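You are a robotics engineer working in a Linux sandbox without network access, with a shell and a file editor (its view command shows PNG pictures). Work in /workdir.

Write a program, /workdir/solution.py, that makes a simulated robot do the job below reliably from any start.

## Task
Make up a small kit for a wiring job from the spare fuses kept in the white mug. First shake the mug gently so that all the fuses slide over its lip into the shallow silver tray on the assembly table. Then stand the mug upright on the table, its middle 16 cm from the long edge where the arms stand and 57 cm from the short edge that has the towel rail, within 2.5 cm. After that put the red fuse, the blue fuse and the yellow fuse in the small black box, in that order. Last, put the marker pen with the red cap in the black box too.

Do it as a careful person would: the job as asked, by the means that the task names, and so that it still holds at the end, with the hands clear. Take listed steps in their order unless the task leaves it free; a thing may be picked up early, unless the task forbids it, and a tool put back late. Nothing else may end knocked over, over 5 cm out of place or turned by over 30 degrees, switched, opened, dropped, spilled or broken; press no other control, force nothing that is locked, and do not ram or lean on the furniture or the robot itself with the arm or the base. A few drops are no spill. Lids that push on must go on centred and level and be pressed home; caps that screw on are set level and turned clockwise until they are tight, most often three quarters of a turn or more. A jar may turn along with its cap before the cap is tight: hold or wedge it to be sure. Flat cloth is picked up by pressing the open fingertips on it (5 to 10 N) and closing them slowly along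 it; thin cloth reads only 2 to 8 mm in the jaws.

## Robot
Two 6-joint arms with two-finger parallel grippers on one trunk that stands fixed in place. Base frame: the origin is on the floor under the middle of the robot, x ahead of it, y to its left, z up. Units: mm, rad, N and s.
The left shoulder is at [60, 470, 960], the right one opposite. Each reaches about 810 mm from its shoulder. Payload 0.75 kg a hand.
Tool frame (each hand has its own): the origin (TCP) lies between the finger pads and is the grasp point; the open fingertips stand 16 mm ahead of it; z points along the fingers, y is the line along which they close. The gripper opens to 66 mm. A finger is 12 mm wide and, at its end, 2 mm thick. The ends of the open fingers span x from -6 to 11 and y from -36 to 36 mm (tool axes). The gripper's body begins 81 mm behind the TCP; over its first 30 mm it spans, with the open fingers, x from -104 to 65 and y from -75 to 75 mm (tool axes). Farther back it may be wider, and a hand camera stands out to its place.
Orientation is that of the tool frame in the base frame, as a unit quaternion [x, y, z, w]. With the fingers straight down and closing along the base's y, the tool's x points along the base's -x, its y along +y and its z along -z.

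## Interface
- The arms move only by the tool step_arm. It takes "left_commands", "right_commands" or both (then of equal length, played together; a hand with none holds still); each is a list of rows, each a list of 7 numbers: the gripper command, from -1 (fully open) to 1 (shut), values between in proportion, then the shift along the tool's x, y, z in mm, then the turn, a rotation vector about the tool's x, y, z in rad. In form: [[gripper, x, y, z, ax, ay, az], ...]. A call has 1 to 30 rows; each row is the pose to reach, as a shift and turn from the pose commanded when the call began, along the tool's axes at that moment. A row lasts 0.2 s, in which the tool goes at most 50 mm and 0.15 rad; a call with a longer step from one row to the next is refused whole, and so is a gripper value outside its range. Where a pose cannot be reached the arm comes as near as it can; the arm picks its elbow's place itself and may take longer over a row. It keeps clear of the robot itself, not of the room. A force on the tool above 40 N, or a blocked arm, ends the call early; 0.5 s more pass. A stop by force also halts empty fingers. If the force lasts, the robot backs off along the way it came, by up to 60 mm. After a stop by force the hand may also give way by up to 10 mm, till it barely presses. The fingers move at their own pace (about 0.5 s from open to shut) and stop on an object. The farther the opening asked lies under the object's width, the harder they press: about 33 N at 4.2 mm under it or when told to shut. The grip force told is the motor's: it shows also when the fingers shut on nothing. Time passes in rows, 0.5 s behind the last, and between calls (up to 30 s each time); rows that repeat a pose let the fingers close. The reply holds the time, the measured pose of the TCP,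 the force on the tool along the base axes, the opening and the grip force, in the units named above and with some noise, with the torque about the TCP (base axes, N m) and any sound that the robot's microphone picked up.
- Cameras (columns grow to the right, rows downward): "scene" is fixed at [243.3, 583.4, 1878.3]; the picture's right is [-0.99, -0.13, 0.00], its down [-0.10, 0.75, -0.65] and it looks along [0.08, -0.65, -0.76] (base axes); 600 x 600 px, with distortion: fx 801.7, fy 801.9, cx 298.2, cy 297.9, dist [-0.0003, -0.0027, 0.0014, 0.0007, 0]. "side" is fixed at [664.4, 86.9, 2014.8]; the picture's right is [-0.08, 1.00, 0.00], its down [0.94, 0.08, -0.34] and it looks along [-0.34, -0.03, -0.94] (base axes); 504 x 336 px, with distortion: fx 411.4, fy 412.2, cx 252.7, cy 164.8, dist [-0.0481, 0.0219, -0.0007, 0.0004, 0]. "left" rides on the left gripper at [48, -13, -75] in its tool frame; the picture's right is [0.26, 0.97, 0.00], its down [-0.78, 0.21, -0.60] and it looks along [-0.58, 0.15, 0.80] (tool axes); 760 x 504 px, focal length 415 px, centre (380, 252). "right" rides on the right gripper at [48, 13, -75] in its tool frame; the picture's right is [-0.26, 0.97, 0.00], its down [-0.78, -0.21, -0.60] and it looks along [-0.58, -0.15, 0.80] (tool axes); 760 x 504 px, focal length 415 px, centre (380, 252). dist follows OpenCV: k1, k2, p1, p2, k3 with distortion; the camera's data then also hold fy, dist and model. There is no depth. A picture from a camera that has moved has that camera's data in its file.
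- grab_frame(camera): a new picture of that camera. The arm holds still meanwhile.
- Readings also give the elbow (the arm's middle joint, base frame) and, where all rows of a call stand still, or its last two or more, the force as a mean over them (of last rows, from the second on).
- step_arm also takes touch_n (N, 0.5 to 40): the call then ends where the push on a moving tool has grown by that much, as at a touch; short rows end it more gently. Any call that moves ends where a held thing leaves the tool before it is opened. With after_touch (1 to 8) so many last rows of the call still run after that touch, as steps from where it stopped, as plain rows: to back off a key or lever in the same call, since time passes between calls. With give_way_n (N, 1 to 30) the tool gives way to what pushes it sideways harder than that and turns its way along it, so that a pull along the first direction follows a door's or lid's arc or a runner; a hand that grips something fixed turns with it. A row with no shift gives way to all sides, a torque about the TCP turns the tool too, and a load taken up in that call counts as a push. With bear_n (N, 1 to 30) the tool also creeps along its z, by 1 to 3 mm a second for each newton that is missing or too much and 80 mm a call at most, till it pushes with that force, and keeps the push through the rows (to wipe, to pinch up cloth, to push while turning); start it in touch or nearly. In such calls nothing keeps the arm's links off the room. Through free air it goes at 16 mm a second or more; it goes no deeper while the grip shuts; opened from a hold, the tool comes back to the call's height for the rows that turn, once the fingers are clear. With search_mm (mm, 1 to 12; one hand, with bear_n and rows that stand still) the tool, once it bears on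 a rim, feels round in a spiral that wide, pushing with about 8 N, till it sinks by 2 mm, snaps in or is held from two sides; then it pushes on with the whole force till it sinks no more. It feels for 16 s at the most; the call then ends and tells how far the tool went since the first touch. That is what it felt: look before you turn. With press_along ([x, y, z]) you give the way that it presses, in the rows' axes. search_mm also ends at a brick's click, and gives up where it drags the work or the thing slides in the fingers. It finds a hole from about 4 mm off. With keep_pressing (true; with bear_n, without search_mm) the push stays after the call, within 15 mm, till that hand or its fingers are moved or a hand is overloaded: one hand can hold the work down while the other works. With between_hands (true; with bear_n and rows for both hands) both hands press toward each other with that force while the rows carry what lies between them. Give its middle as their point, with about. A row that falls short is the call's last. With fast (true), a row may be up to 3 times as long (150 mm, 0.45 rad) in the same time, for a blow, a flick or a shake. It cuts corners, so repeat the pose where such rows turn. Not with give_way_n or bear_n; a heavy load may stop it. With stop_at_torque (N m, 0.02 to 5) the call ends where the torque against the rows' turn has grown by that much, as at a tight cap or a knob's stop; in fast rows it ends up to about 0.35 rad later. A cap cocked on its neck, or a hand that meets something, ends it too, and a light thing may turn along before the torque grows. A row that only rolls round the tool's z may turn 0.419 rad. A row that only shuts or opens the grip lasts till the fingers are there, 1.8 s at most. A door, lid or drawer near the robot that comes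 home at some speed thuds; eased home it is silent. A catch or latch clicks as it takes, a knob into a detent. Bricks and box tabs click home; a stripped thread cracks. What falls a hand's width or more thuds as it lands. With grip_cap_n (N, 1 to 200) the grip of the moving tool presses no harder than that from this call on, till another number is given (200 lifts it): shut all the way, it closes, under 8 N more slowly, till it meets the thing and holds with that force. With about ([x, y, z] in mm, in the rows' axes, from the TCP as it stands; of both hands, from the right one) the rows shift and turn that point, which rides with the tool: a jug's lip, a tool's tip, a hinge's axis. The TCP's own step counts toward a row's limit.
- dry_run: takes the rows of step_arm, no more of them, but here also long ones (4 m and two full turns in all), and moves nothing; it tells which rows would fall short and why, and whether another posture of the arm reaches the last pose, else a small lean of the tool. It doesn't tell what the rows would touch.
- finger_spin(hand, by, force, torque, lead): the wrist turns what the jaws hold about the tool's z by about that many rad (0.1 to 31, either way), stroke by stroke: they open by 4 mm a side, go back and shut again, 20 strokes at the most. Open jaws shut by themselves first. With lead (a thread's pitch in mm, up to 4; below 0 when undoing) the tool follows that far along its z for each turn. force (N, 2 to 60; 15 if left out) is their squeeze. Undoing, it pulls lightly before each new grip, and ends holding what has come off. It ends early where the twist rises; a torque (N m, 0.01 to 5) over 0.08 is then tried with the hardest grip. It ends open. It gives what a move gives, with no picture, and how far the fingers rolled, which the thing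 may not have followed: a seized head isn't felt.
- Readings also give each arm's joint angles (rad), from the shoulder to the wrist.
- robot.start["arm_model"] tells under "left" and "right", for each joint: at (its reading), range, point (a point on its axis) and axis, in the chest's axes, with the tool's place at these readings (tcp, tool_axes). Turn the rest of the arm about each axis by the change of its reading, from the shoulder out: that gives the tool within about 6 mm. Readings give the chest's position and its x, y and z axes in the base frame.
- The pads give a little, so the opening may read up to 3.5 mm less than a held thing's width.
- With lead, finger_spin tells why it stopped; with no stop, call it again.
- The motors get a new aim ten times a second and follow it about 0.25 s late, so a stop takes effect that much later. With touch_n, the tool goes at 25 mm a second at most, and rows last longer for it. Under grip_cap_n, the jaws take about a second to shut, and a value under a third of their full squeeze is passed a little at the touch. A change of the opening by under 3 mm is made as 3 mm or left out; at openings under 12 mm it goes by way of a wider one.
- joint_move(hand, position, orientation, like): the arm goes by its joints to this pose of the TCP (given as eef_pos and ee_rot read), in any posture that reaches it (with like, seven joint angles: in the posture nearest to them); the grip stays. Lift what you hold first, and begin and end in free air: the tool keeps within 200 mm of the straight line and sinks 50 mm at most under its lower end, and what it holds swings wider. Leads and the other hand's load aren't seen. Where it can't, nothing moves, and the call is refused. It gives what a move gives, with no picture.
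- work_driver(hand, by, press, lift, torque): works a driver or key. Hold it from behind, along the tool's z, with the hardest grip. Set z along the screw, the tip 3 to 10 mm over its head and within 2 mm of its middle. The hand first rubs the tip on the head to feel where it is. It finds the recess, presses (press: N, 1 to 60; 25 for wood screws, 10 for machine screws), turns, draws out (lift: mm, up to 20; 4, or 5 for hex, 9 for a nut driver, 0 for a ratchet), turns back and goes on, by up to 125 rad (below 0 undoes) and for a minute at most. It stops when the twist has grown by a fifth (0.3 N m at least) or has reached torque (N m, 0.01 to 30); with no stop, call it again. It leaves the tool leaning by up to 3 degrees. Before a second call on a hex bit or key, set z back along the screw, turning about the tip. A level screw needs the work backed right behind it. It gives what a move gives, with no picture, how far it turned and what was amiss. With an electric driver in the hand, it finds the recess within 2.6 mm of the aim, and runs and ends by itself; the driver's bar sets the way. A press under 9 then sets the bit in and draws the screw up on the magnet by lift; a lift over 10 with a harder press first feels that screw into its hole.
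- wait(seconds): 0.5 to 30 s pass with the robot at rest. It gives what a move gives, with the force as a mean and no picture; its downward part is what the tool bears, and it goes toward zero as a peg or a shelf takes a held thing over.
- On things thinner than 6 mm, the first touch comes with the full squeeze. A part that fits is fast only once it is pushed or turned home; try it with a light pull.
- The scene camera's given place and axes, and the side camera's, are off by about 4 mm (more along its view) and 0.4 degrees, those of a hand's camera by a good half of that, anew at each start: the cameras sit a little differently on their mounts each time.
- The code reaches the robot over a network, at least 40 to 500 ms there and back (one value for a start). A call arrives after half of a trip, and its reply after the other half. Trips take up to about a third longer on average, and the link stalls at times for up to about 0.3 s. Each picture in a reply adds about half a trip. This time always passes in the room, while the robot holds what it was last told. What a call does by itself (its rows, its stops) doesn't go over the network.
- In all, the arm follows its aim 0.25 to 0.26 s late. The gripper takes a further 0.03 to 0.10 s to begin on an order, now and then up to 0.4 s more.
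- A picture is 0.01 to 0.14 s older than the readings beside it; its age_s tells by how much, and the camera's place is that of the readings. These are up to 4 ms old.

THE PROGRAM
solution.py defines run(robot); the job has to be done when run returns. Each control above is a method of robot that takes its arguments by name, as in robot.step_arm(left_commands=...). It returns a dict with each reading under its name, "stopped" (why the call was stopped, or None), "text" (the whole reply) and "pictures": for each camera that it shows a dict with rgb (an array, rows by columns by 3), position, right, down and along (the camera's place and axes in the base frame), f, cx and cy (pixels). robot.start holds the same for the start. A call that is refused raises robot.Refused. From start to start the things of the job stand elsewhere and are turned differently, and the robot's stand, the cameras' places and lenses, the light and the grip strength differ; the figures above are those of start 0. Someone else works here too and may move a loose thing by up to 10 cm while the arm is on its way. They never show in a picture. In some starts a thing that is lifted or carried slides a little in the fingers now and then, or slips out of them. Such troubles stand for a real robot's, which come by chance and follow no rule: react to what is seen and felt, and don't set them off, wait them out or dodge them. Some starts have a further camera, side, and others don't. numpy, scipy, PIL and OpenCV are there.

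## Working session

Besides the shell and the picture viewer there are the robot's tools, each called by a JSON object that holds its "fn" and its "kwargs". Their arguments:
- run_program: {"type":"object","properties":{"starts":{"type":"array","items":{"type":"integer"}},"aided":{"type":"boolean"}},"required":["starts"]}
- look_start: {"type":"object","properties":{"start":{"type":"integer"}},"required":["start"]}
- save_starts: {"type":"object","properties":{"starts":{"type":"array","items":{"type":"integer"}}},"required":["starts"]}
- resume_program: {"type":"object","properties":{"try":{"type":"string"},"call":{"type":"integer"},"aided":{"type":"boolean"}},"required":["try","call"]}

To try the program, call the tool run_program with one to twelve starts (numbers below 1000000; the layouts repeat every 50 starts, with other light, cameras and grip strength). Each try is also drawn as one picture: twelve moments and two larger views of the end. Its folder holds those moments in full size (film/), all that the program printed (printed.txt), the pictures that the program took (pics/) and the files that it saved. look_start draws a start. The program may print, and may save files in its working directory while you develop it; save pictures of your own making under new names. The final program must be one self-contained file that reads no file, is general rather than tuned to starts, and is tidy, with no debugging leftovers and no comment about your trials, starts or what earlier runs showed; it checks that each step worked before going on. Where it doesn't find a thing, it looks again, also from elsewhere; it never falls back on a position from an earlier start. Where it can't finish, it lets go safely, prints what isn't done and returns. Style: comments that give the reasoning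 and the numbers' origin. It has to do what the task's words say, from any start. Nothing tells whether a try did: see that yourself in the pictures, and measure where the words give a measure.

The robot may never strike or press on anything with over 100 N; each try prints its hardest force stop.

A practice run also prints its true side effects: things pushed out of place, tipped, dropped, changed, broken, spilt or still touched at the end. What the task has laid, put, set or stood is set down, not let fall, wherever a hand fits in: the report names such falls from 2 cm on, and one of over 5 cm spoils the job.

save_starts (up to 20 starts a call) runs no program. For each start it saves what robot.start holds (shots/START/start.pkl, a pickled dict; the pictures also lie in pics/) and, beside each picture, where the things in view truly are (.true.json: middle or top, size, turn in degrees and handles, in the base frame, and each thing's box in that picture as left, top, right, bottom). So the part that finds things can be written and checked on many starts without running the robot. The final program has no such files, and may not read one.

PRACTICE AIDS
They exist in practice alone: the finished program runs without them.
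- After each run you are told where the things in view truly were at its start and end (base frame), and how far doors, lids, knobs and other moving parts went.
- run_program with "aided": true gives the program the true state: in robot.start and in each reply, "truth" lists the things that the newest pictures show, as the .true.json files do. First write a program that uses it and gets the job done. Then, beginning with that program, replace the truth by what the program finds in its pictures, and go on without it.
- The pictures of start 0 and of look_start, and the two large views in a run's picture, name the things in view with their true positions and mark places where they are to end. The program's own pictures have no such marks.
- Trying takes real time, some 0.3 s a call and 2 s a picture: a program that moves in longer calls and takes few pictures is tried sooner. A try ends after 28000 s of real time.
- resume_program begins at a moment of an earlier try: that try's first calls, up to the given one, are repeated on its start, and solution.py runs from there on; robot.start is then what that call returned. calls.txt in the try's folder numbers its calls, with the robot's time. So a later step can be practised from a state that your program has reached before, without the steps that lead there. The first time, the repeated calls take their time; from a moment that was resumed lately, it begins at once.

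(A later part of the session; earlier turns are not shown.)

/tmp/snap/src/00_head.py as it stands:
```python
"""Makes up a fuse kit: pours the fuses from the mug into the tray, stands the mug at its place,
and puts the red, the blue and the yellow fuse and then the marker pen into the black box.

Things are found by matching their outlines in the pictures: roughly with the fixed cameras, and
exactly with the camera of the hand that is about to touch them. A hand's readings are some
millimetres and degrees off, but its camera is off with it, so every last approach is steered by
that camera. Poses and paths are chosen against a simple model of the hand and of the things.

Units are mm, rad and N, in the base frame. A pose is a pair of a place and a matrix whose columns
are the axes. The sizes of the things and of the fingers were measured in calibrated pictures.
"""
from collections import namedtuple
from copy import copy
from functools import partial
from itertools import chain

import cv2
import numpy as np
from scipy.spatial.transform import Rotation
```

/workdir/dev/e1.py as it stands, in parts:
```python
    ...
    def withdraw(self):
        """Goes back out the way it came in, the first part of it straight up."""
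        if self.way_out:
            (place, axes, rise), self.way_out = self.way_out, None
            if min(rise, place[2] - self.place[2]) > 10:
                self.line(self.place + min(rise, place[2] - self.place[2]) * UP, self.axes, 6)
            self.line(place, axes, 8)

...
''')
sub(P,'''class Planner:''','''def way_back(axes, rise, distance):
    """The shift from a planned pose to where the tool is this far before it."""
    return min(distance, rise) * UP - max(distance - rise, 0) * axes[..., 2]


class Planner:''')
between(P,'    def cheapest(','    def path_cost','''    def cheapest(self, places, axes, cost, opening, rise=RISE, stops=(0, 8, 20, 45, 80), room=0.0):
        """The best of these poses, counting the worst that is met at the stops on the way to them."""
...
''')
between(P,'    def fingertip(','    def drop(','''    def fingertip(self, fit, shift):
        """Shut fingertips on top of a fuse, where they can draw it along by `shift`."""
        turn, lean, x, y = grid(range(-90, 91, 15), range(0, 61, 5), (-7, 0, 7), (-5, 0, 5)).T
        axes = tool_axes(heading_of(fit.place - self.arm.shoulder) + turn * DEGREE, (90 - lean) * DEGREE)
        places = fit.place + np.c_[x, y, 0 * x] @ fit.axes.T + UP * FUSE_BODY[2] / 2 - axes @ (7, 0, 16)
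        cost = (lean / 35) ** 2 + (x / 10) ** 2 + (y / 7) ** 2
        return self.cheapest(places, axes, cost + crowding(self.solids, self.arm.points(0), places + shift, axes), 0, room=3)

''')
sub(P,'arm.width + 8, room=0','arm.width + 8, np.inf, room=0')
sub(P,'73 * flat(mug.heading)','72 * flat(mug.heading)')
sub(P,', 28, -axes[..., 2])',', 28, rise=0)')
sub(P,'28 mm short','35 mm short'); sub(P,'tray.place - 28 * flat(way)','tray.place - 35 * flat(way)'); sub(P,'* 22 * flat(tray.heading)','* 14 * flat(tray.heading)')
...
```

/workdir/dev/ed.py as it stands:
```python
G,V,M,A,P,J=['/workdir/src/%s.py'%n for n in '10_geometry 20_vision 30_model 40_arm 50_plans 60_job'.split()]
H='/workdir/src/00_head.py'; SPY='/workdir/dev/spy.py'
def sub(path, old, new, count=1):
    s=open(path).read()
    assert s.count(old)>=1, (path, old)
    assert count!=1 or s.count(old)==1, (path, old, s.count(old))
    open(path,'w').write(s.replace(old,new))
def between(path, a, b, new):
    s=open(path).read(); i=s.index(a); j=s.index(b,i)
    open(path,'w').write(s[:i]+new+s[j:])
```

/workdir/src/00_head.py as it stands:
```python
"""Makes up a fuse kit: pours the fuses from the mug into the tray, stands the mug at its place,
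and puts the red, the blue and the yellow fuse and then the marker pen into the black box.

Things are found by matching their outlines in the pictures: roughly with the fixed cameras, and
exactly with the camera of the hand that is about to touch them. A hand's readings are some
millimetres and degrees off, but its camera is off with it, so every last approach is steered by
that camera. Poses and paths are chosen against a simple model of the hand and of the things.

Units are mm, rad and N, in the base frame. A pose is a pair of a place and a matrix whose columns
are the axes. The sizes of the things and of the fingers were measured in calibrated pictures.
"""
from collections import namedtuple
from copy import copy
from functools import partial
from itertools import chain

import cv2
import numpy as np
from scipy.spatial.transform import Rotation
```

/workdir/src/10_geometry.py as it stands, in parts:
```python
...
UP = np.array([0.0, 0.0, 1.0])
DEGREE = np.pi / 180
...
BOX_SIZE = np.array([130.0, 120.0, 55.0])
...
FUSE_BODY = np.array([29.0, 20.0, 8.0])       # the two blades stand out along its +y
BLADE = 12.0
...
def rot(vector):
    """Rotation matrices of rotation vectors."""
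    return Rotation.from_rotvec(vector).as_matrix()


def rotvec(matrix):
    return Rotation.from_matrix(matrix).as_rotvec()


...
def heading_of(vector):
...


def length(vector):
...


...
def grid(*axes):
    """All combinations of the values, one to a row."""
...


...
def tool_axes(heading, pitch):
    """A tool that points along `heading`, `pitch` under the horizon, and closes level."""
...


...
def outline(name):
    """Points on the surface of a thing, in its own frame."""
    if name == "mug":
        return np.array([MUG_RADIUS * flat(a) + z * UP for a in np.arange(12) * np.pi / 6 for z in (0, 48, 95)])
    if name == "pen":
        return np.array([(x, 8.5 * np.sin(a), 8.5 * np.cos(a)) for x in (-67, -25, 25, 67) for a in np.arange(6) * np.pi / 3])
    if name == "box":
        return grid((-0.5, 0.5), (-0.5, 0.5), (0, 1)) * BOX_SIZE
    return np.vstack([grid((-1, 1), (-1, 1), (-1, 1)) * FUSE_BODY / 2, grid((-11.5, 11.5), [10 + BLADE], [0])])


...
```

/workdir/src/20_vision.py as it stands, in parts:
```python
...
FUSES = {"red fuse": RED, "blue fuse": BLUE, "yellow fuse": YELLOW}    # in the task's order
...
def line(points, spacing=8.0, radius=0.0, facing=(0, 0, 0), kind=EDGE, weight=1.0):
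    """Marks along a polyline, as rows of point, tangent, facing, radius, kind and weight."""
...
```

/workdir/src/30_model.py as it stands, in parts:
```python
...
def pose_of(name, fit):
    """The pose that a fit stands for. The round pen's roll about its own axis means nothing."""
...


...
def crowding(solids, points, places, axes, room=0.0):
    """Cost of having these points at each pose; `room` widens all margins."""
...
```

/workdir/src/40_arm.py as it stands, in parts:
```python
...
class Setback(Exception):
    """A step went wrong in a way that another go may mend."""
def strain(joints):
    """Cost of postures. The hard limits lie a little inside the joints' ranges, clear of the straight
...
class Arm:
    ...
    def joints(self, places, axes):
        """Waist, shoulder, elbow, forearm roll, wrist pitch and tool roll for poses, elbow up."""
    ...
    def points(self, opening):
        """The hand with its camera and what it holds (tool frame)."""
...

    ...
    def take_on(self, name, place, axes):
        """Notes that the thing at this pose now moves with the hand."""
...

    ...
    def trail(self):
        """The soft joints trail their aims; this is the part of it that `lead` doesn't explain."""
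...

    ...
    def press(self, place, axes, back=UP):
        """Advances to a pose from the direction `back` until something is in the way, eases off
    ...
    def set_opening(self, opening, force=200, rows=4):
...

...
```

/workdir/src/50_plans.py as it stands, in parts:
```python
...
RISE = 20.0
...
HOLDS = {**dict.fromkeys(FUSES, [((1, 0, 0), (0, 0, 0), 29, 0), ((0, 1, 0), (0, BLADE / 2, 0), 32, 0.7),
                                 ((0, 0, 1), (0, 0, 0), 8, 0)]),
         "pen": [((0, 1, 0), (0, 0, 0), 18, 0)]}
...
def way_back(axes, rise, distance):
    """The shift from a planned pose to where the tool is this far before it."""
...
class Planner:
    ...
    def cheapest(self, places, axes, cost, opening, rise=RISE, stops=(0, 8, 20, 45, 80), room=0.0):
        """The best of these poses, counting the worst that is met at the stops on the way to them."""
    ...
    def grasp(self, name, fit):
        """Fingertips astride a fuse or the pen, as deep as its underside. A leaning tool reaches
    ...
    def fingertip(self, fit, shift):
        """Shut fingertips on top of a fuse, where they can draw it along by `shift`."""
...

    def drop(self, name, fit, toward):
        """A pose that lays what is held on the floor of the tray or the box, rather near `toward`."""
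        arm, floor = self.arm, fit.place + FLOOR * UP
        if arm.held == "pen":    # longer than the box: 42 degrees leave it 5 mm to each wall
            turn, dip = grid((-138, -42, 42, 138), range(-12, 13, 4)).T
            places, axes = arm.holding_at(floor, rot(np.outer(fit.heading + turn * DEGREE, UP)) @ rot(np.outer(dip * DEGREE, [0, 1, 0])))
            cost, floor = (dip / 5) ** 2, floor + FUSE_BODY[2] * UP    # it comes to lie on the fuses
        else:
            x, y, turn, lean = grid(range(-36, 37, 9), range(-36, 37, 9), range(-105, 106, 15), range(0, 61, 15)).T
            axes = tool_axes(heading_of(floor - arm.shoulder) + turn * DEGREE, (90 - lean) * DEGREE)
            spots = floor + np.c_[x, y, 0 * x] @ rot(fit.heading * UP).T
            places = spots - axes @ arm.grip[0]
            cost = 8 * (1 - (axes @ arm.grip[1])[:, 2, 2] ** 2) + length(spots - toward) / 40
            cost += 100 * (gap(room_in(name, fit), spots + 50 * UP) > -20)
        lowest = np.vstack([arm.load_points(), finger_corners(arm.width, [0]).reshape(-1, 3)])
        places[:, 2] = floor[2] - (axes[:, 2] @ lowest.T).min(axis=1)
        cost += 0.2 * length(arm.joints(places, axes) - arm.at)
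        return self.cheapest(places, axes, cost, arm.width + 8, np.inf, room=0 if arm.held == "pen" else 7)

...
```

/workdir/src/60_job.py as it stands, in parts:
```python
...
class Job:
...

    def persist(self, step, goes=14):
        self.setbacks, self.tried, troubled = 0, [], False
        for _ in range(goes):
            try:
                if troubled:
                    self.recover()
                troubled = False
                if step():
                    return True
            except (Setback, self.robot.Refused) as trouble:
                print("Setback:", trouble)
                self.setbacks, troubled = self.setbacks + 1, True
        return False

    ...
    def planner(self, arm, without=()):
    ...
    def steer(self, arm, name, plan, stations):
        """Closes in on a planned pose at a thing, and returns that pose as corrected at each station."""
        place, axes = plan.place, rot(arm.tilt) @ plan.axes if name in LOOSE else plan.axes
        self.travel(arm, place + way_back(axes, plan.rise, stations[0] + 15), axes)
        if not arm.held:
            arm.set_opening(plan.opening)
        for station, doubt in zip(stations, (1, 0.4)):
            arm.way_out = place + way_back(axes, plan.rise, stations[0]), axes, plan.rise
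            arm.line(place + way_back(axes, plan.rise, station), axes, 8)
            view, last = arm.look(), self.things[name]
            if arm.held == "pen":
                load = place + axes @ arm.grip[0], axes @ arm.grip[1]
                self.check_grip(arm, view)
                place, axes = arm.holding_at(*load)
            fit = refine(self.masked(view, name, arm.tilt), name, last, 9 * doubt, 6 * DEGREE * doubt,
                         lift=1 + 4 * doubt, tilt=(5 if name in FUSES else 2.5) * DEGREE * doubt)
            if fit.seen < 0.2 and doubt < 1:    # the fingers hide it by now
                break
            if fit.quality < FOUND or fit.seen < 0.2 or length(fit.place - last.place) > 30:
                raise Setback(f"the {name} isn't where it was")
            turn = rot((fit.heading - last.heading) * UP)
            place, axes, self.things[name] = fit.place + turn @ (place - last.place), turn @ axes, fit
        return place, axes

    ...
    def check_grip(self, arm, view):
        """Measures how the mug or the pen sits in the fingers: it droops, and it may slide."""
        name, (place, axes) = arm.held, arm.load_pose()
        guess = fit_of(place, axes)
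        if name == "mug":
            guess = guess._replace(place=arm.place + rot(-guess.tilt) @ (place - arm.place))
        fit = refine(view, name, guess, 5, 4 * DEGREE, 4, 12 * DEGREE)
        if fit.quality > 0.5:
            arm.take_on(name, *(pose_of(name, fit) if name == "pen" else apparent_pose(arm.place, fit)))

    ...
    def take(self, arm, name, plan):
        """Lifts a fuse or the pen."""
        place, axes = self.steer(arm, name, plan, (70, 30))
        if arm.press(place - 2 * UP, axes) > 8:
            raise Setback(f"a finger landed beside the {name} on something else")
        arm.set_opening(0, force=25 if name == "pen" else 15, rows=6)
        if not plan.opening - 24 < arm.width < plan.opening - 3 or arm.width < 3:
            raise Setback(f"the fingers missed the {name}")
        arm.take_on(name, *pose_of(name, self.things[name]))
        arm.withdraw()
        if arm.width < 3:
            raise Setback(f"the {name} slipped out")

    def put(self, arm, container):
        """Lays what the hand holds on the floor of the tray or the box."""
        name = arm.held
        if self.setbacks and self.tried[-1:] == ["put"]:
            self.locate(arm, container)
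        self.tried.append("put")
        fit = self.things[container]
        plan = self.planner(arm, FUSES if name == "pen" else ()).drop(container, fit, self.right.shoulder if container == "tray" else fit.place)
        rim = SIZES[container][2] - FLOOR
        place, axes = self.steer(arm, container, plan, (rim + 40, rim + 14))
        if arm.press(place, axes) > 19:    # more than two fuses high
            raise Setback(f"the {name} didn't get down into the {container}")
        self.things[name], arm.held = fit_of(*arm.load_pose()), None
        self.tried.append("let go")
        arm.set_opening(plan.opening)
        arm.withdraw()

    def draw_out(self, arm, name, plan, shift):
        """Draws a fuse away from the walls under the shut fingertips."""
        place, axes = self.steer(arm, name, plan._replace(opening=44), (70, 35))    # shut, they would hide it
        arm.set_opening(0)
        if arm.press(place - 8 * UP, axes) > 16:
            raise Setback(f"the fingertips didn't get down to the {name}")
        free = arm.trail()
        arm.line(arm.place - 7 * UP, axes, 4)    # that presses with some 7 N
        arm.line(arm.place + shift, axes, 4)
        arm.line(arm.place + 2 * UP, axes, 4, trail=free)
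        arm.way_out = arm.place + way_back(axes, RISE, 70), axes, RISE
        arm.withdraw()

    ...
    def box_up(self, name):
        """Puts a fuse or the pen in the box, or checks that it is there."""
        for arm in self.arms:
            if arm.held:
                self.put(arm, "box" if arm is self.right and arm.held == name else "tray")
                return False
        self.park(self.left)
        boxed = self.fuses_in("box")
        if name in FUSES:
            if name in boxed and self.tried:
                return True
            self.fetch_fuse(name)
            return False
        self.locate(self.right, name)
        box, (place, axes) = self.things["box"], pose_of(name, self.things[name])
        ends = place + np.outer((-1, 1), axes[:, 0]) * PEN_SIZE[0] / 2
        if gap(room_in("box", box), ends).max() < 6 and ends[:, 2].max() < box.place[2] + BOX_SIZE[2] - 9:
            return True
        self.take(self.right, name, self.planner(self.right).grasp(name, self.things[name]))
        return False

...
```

```bash
cd /workdir/dev; python - <<'E'
from ed import *
between(P,"def way_back(axes, rise, distance):","class Planner:",'''def way_back(axes, rise, distance):
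    """The shift from a planned pose to where the tool is this far before it."""
    up = np.interp(distance, (0, rise, 5 * rise), (0, rise, 0))
    return up * UP - (distance - up) * axes[..., 2]


''')
sub(P,"arm.width + 8, np.inf, room","arm.width + 8, 200, room")
sub(P,"((0, 0, 1), (0, 0, 0), 8, 0)]),","((0, 0, 1), (0, 0, 0), 16, 0)]),    # 8 mm thick, and it may lean")
between(P,"    def fingertip(self, fit, shift):","    def drop(self",'''    def fingertip(self, fit, shift):
        """Shut fingertips on top of a fuse, once it lies flat, where they can draw it along by `shift`."""
        turn, lean, x, y = grid(range(-90, 91, 15), range(0, 61, 5), (-7, 0, 7), (-5, 0, 5)).T
        axes = tool_axes(heading_of(fit.place - self.arm.shoulder) + turn * DEGREE, (90 - lean) * DEGREE)
        tips = fit.place + np.c_[x, y, 0 * x] @ fit.axes.T
        tips[:, 2] = fit.place[2] + (outline("red fuse") @ fit.axes[2]).min() + FUSE_BODY[2]
        places = tips - axes @ (7, 0, 16)
        cost = (lean / 35) ** 2 + (x / 10) ** 2 + (y / 7) ** 2
        cost += crowding(self.solids, self.arm.points(0), places + shift, axes) + strain(self.arm.joints(places + shift + RISE * UP, axes))
        return self.cheapest(places, axes, cost, 0, room=3)

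''')
sub(P,"cost, floor = (dip / 5) ** 2, floor + FUSE_BODY[2] * UP    # it comes to lie on the fuses","cost, floor = (dip / 5) ** 2, floor + 12 * UP    # just clear of the fuses that lie flat")
sub(G,"for x in (-67, -25, 25, 67) for a in","for x in np.linspace(-67, 67, 12) for a in")
sub(G,"    return np.vstack([grid((-1, 1), (-1, 1), (-1, 1)) * FUSE_BODY / 2, grid((-11.5, 11.5), [10 + BLADE], [0])])","    return np.vstack([grid((-1, 0, 1), (-1, 0, 1), (-1, 1)) * FUSE_BODY / 2, grid((-11.5, 0, 11.5), [10 + BLADE], (-4, 4))])")
sub(J,"def persist(self, step, goes=14):","def persist(self, step, goes=30):")
sub(J,"            turn = rot((fit.heading - last.heading) * UP)\n","            turn = rot(rotvec(pose_of(name, fit)[1] @ pose_of(name, last)[1].T) * UP)\n")
sub(J,"        if fit.quality > 0.5:\n            arm.take_on","        if fit.quality > 0.5 and (name == \"mug\" or length(np.cross(fit.place - place, axes[:, 0])) < 10):\n            arm.take_on")
between(J,'        """Lifts a fuse or the pen."""',"        arm.take_on(name, *pose_of(name, self.things[name]))",'''        """Lifts a fuse or the pen."""
        planned = pose_of(name, self.things[name])[1]
        place, axes = self.steer(arm, name, plan, (70, 30))
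        if length(rotvec(pose_of(name, self.things[name])[1] @ planned.T)) > 15 * DEGREE:    # it lies otherwise than it seemed
            arm.withdraw()
            plan = self.planner(arm).grasp(name, self.things[name])
            if plan.cost > 15:
                raise Setback(f"the {name} lies badly")
            place, axes = self.steer(arm, name, plan, (70, 30))
        if arm.press(place - 2 * UP, axes) > 9:
            raise Setback(f"a finger landed beside the {name} on something else")
        arm.set_opening(0, force=25 if name == "pen" else 15, rows=6)
        if not 5 < arm.width < plan.opening - 2:    # a wall reads less
            raise Setback(f"the fingers missed the {name}")
''')
sub(J,'''plan = self.planner(arm, FUSES if name == "pen" else ()).drop(container,''','''plan = self.planner(arm).drop(container,''')
sub(J,'''        if arm.press(place, axes) > 19:    # more than two fuses high
''','''        # The pen may come to rest on a fuse that stands on edge, and a fuse on two flat ones.
        if arm.press(place - 4 * UP, axes) > (32 if name == "pen" else 22):
''')
between(J,"        if arm.press(place - 8 * UP, axes) > 16:","        arm.line(arm.place + shift, axes, 4)",'''        height = np.ptp(outline(name) @ self.things[name].axes[2])
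        short, free = arm.press(place - FUSE_BODY[2] * UP, axes), arm.trail()
        if short > height + 9:
            raise Setback(f"the fingertips didn't get down to the {name}")
        if short > 3:    # on the tray's floor they would drag the tray along
            arm.line(arm.place - 7 * UP, axes, 4)    # that presses with some 7 N
''')
sub(J,"ends[:, 2].max() < box.place[2] + BOX_SIZE[2] - 9:","ends[:, 2].max() < box.place[2] + BOX_SIZE[2] + 2:    # on the rim: 9 more")
sub(J,"            if name in boxed and self.tried:\n","            if name in boxed and (self.tried or self.setbacks):\n")
E
sleep 420; cat /tmp/tune1.txt
```

```text
['wside=0', 'wall=0.5']
none 0 time 2.2
 0- 5 n 50 | tilt>10:  2 med 1.9 | pos>6: 14 med 3.5 | q min 0.79 med 0.94 || close n35 tilt>10:  0 med 1.6 pos>12:  5 med 6.9 q min 0.77
 5-35 n 24 | tilt>10:  6 med 2.1 | pos>6:  6 med 4.4 | q min 0.78 med 0.90 || close n 6 tilt>10:  1 med 2.6 pos>12:  0 med 6.6 q min 0.57
35-85 n 15 | tilt>10:  1 med 1.5 | pos>6:  7 med 5.2 | q min 0.85 med 0.93 || close n 8 tilt>10:  0 med 1.0 pos>12:  1 med 7.1 q min 0.88
85-91 n 49 | tilt>10:  3 med 1.7 | pos>6:  9 med 3.7 | q min 0.71 med 0.90 || close n17 tilt>10:  0 med 1.0 pos>12:  5 med 9.4 q min 0.81
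bad [10, 37, 38, 41, 46, 53, 56, 62, 66, 73, 80, 81, 89, 91, 93, 94, 100, 107, 109, 115, 118, 119, 122, 132, 135] close [46, 53, 80, 97]
['wside=0', 'wall=0.5', 'rest=0.02']
```

```bash
sleep 575; tail -n +8 /tmp/tune1.txt | cut -c1-150
```

```text
['wside=0', 'wall=0.5', 'rest=0.02']
none 0 time 2.2
 0- 5 n 50 | tilt>10:  2 med 2.0 | pos>6: 14 med 3.3 | q min 0.79 med 0.94 || close n35 tilt>10:  0 med 1.6 pos>12:  5 med 7.0 q min 0.77
 5-35 n 24 | tilt>10:  6 med 2.2 | pos>6:  8 med 5.3 | q min 0.77 med 0.90 || close n 6 tilt>10:  1 med 2.6 pos>12:  0 med 6.8 q min 0.57
35-85 n 15 | tilt>10:  1 med 1.5 | pos>6:  7 med 4.9 | q min 0.85 med 0.93 || close n 8 tilt>10:  0 med 1.1 pos>12:  1 med 8.1 q min 0.88
85-91 n 49 | tilt>10:  3 med 2.0 | pos>6: 11 med 3.6 | q min 0.71 med 0.90 || close n17 tilt>10:  1 med 1.0 pos>12:  4 med 8.8 q min 0.82
bad [10, 37, 38, 41, 46, 53, 54, 66, 72, 73, 80, 89, 91, 94, 100, 107, 109, 115, 119, 122, 127, 132, 135] close [46, 53, 80, 97, 123]
['wside=0', 'wall=0.5', 'graze=0.1']
none 0 time 2.0
 0- 5 n 50 | tilt>10:  2 med 1.9 | pos>6: 12 med 3.3 | q min 0.79 med 0.94 || close n35 tilt>10:  0 med 1.6 pos>12:  5 med 7.0 q min 0.77
 5-35 n 24 | tilt>10:  7 med 2.2 | pos>6:  7 med 4.5 | q min 0.80 med 0.90 || close n 6 tilt>10:  1 med 2.6 pos>12:  0 med 6.6 q min 0.53
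35-85 n 15 | tilt>10:  1 med 1.6 | pos>6:  6 med 4.6 | q min 0.85 med 0.93 || close n 8 tilt>10:  0 med 0.9 pos>12:  1 med 6.9 q min 0.87
85-91 n 49 | tilt>10:  5 med 1.7 | pos>6: 12 med 4.0 | q min 0.71 med 0.90 || close n17 tilt>10:  0 med 1.1 pos>12:  2 med 10.2 q min 0.79
bad [10, 36, 37, 38, 41, 46, 53, 56, 66, 69, 72, 73, 80, 81, 89, 91, 93, 94, 100, 107, 109, 118, 119, 122, 130, 135] close [46, 80, 97]
['wside=0', 'wall=0.5', 'hidden=0.6']
none 0 time 1.6
 0- 5 n 50 | tilt>10:  2 med 1.9 | pos>6: 11 med 3.2 | q min 0.79 med 0.94 || close n35 tilt>10:  0 med 1.7 pos>12:  5 med 7.0 q min 0.77
 5-35 n 24 | tilt>10:  6 med 2.0 | pos>6:  6 med 4.2 | q min 0.77 med 0.90 || close n 6 tilt>10:  1 med 2.6 pos>12:  0 med 6.6 q min 0.57
35-85 n 15 | tilt>10:  1 med 1.5 | pos>6:  6 med 4.6 | q min 0.85 med 0.93 || close n 8 tilt>10:  0 med 1.0 pos>12:  1 med 8.7 q min 0.92
85-91 n 49 | tilt>10:  5 med 1.6 | pos>6: 10 med 4.0 | q min 0.70 med 0.90 || close n17 tilt>10:  1 med 1.4 pos>12:  3 med 9.5 q min 0.82
bad [10, 36, 37, 38, 41, 46, 53, 56, 62, 66, 73, 80, 81, 89, 91, 94, 100, 109, 115, 118, 119, 122, 135] close [41, 46, 80, 95, 97]
['wside=0', 'wall=0.5', 'wcol=0.6']
```

```bash
sleep 500; tail -n +22 /tmp/tune1.txt | cut -c1-150
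```

```text
['wside=0', 'wall=0.5', 'hidden=0.6']
none 0 time 1.6
 0- 5 n 50 | tilt>10:  2 med 1.9 | pos>6: 11 med 3.2 | q min 0.79 med 0.94 || close n35 tilt>10:  0 med 1.7 pos>12:  5 med 7.0 q min 0.77
 5-35 n 24 | tilt>10:  6 med 2.0 | pos>6:  6 med 4.2 | q min 0.77 med 0.90 || close n 6 tilt>10:  1 med 2.6 pos>12:  0 med 6.6 q min 0.57
35-85 n 15 | tilt>10:  1 med 1.5 | pos>6:  6 med 4.6 | q min 0.85 med 0.93 || close n 8 tilt>10:  0 med 1.0 pos>12:  1 med 8.7 q min 0.92
85-91 n 49 | tilt>10:  5 med 1.6 | pos>6: 10 med 4.0 | q min 0.70 med 0.90 || close n17 tilt>10:  1 med 1.4 pos>12:  3 med 9.5 q min 0.82
bad [10, 36, 37, 38, 41, 46, 53, 56, 62, 66, 73, 80, 81, 89, 91, 94, 100, 109, 115, 118, 119, 122, 135] close [41, 46, 80, 95, 97]
['wside=0', 'wall=0.5', 'wcol=0.6']
none 0 time 1.7
 0- 5 n 50 | tilt>10:  0 med 2.0 | pos>6: 12 med 3.3 | q min 0.76 med 0.92 || close n35 tilt>10:  0 med 1.6 pos>12:  5 med 7.0 q min 0.78
 5-35 n 24 | tilt>10:  4 med 2.2 | pos>6:  7 med 4.5 | q min 0.75 med 0.88 || close n 6 tilt>10:  1 med 3.4 pos>12:  0 med 6.6 q min 0.55
35-85 n 15 | tilt>10:  1 med 1.2 | pos>6:  6 med 3.8 | q min 0.85 med 0.92 || close n 8 tilt>10:  0 med 1.4 pos>12:  0 med 7.2 q min 0.81
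85-91 n 49 | tilt>10:  3 med 1.3 | pos>6:  9 med 3.8 | q min 0.58 med 0.88 || close n17 tilt>10:  1 med 1.1 pos>12:  2 med 8.0 q min 0.84
bad [8, 10, 37, 38, 41, 53, 56, 73, 80, 81, 89, 91, 100, 104, 105, 107, 108, 109, 115, 119, 122, 135] close [30, 41, 80, 97]
['wside=0', 'wall=0.7', 'wend=0.6', 'wface=0.8']
none 0 time 1.9
 0- 5 n 50 | tilt>10:  0 med 2.0 | pos>6: 11 med 3.2 | q min 0.76 med 0.93 || close n35 tilt>10:  0 med 1.7 pos>12:  5 med 7.1 q min 0.78
 5-35 n 24 | tilt>10:  7 med 3.9 | pos>6:  7 med 4.5 | q min 0.76 med 0.89 || close n 6 tilt>10:  2 med 3.0 pos>12:  0 med 6.8 q min 0.54
35-85 n 15 | tilt>10:  1 med 2.1 | pos>6:  5 med 4.1 | q min 0.84 med 0.93 || close n 8 tilt>10:  0 med 0.8 pos>12:  0 med 6.9 q min 0.90
85-91 n 49 | tilt>10:  6 med 1.7 | pos>6: 11 med 4.1 | q min 0.70 med 0.89 || close n17 tilt>10:  1 med 0.7 pos>12:  4 med 8.2 q min 0.60
bad [3, 26, 36, 37, 38, 41, 43, 53, 66, 72, 73, 80, 81, 88, 89, 91, 100, 107, 108, 109, 115, 118, 119, 122, 130, 131, 135] close [26, 30, 80, 97]
```

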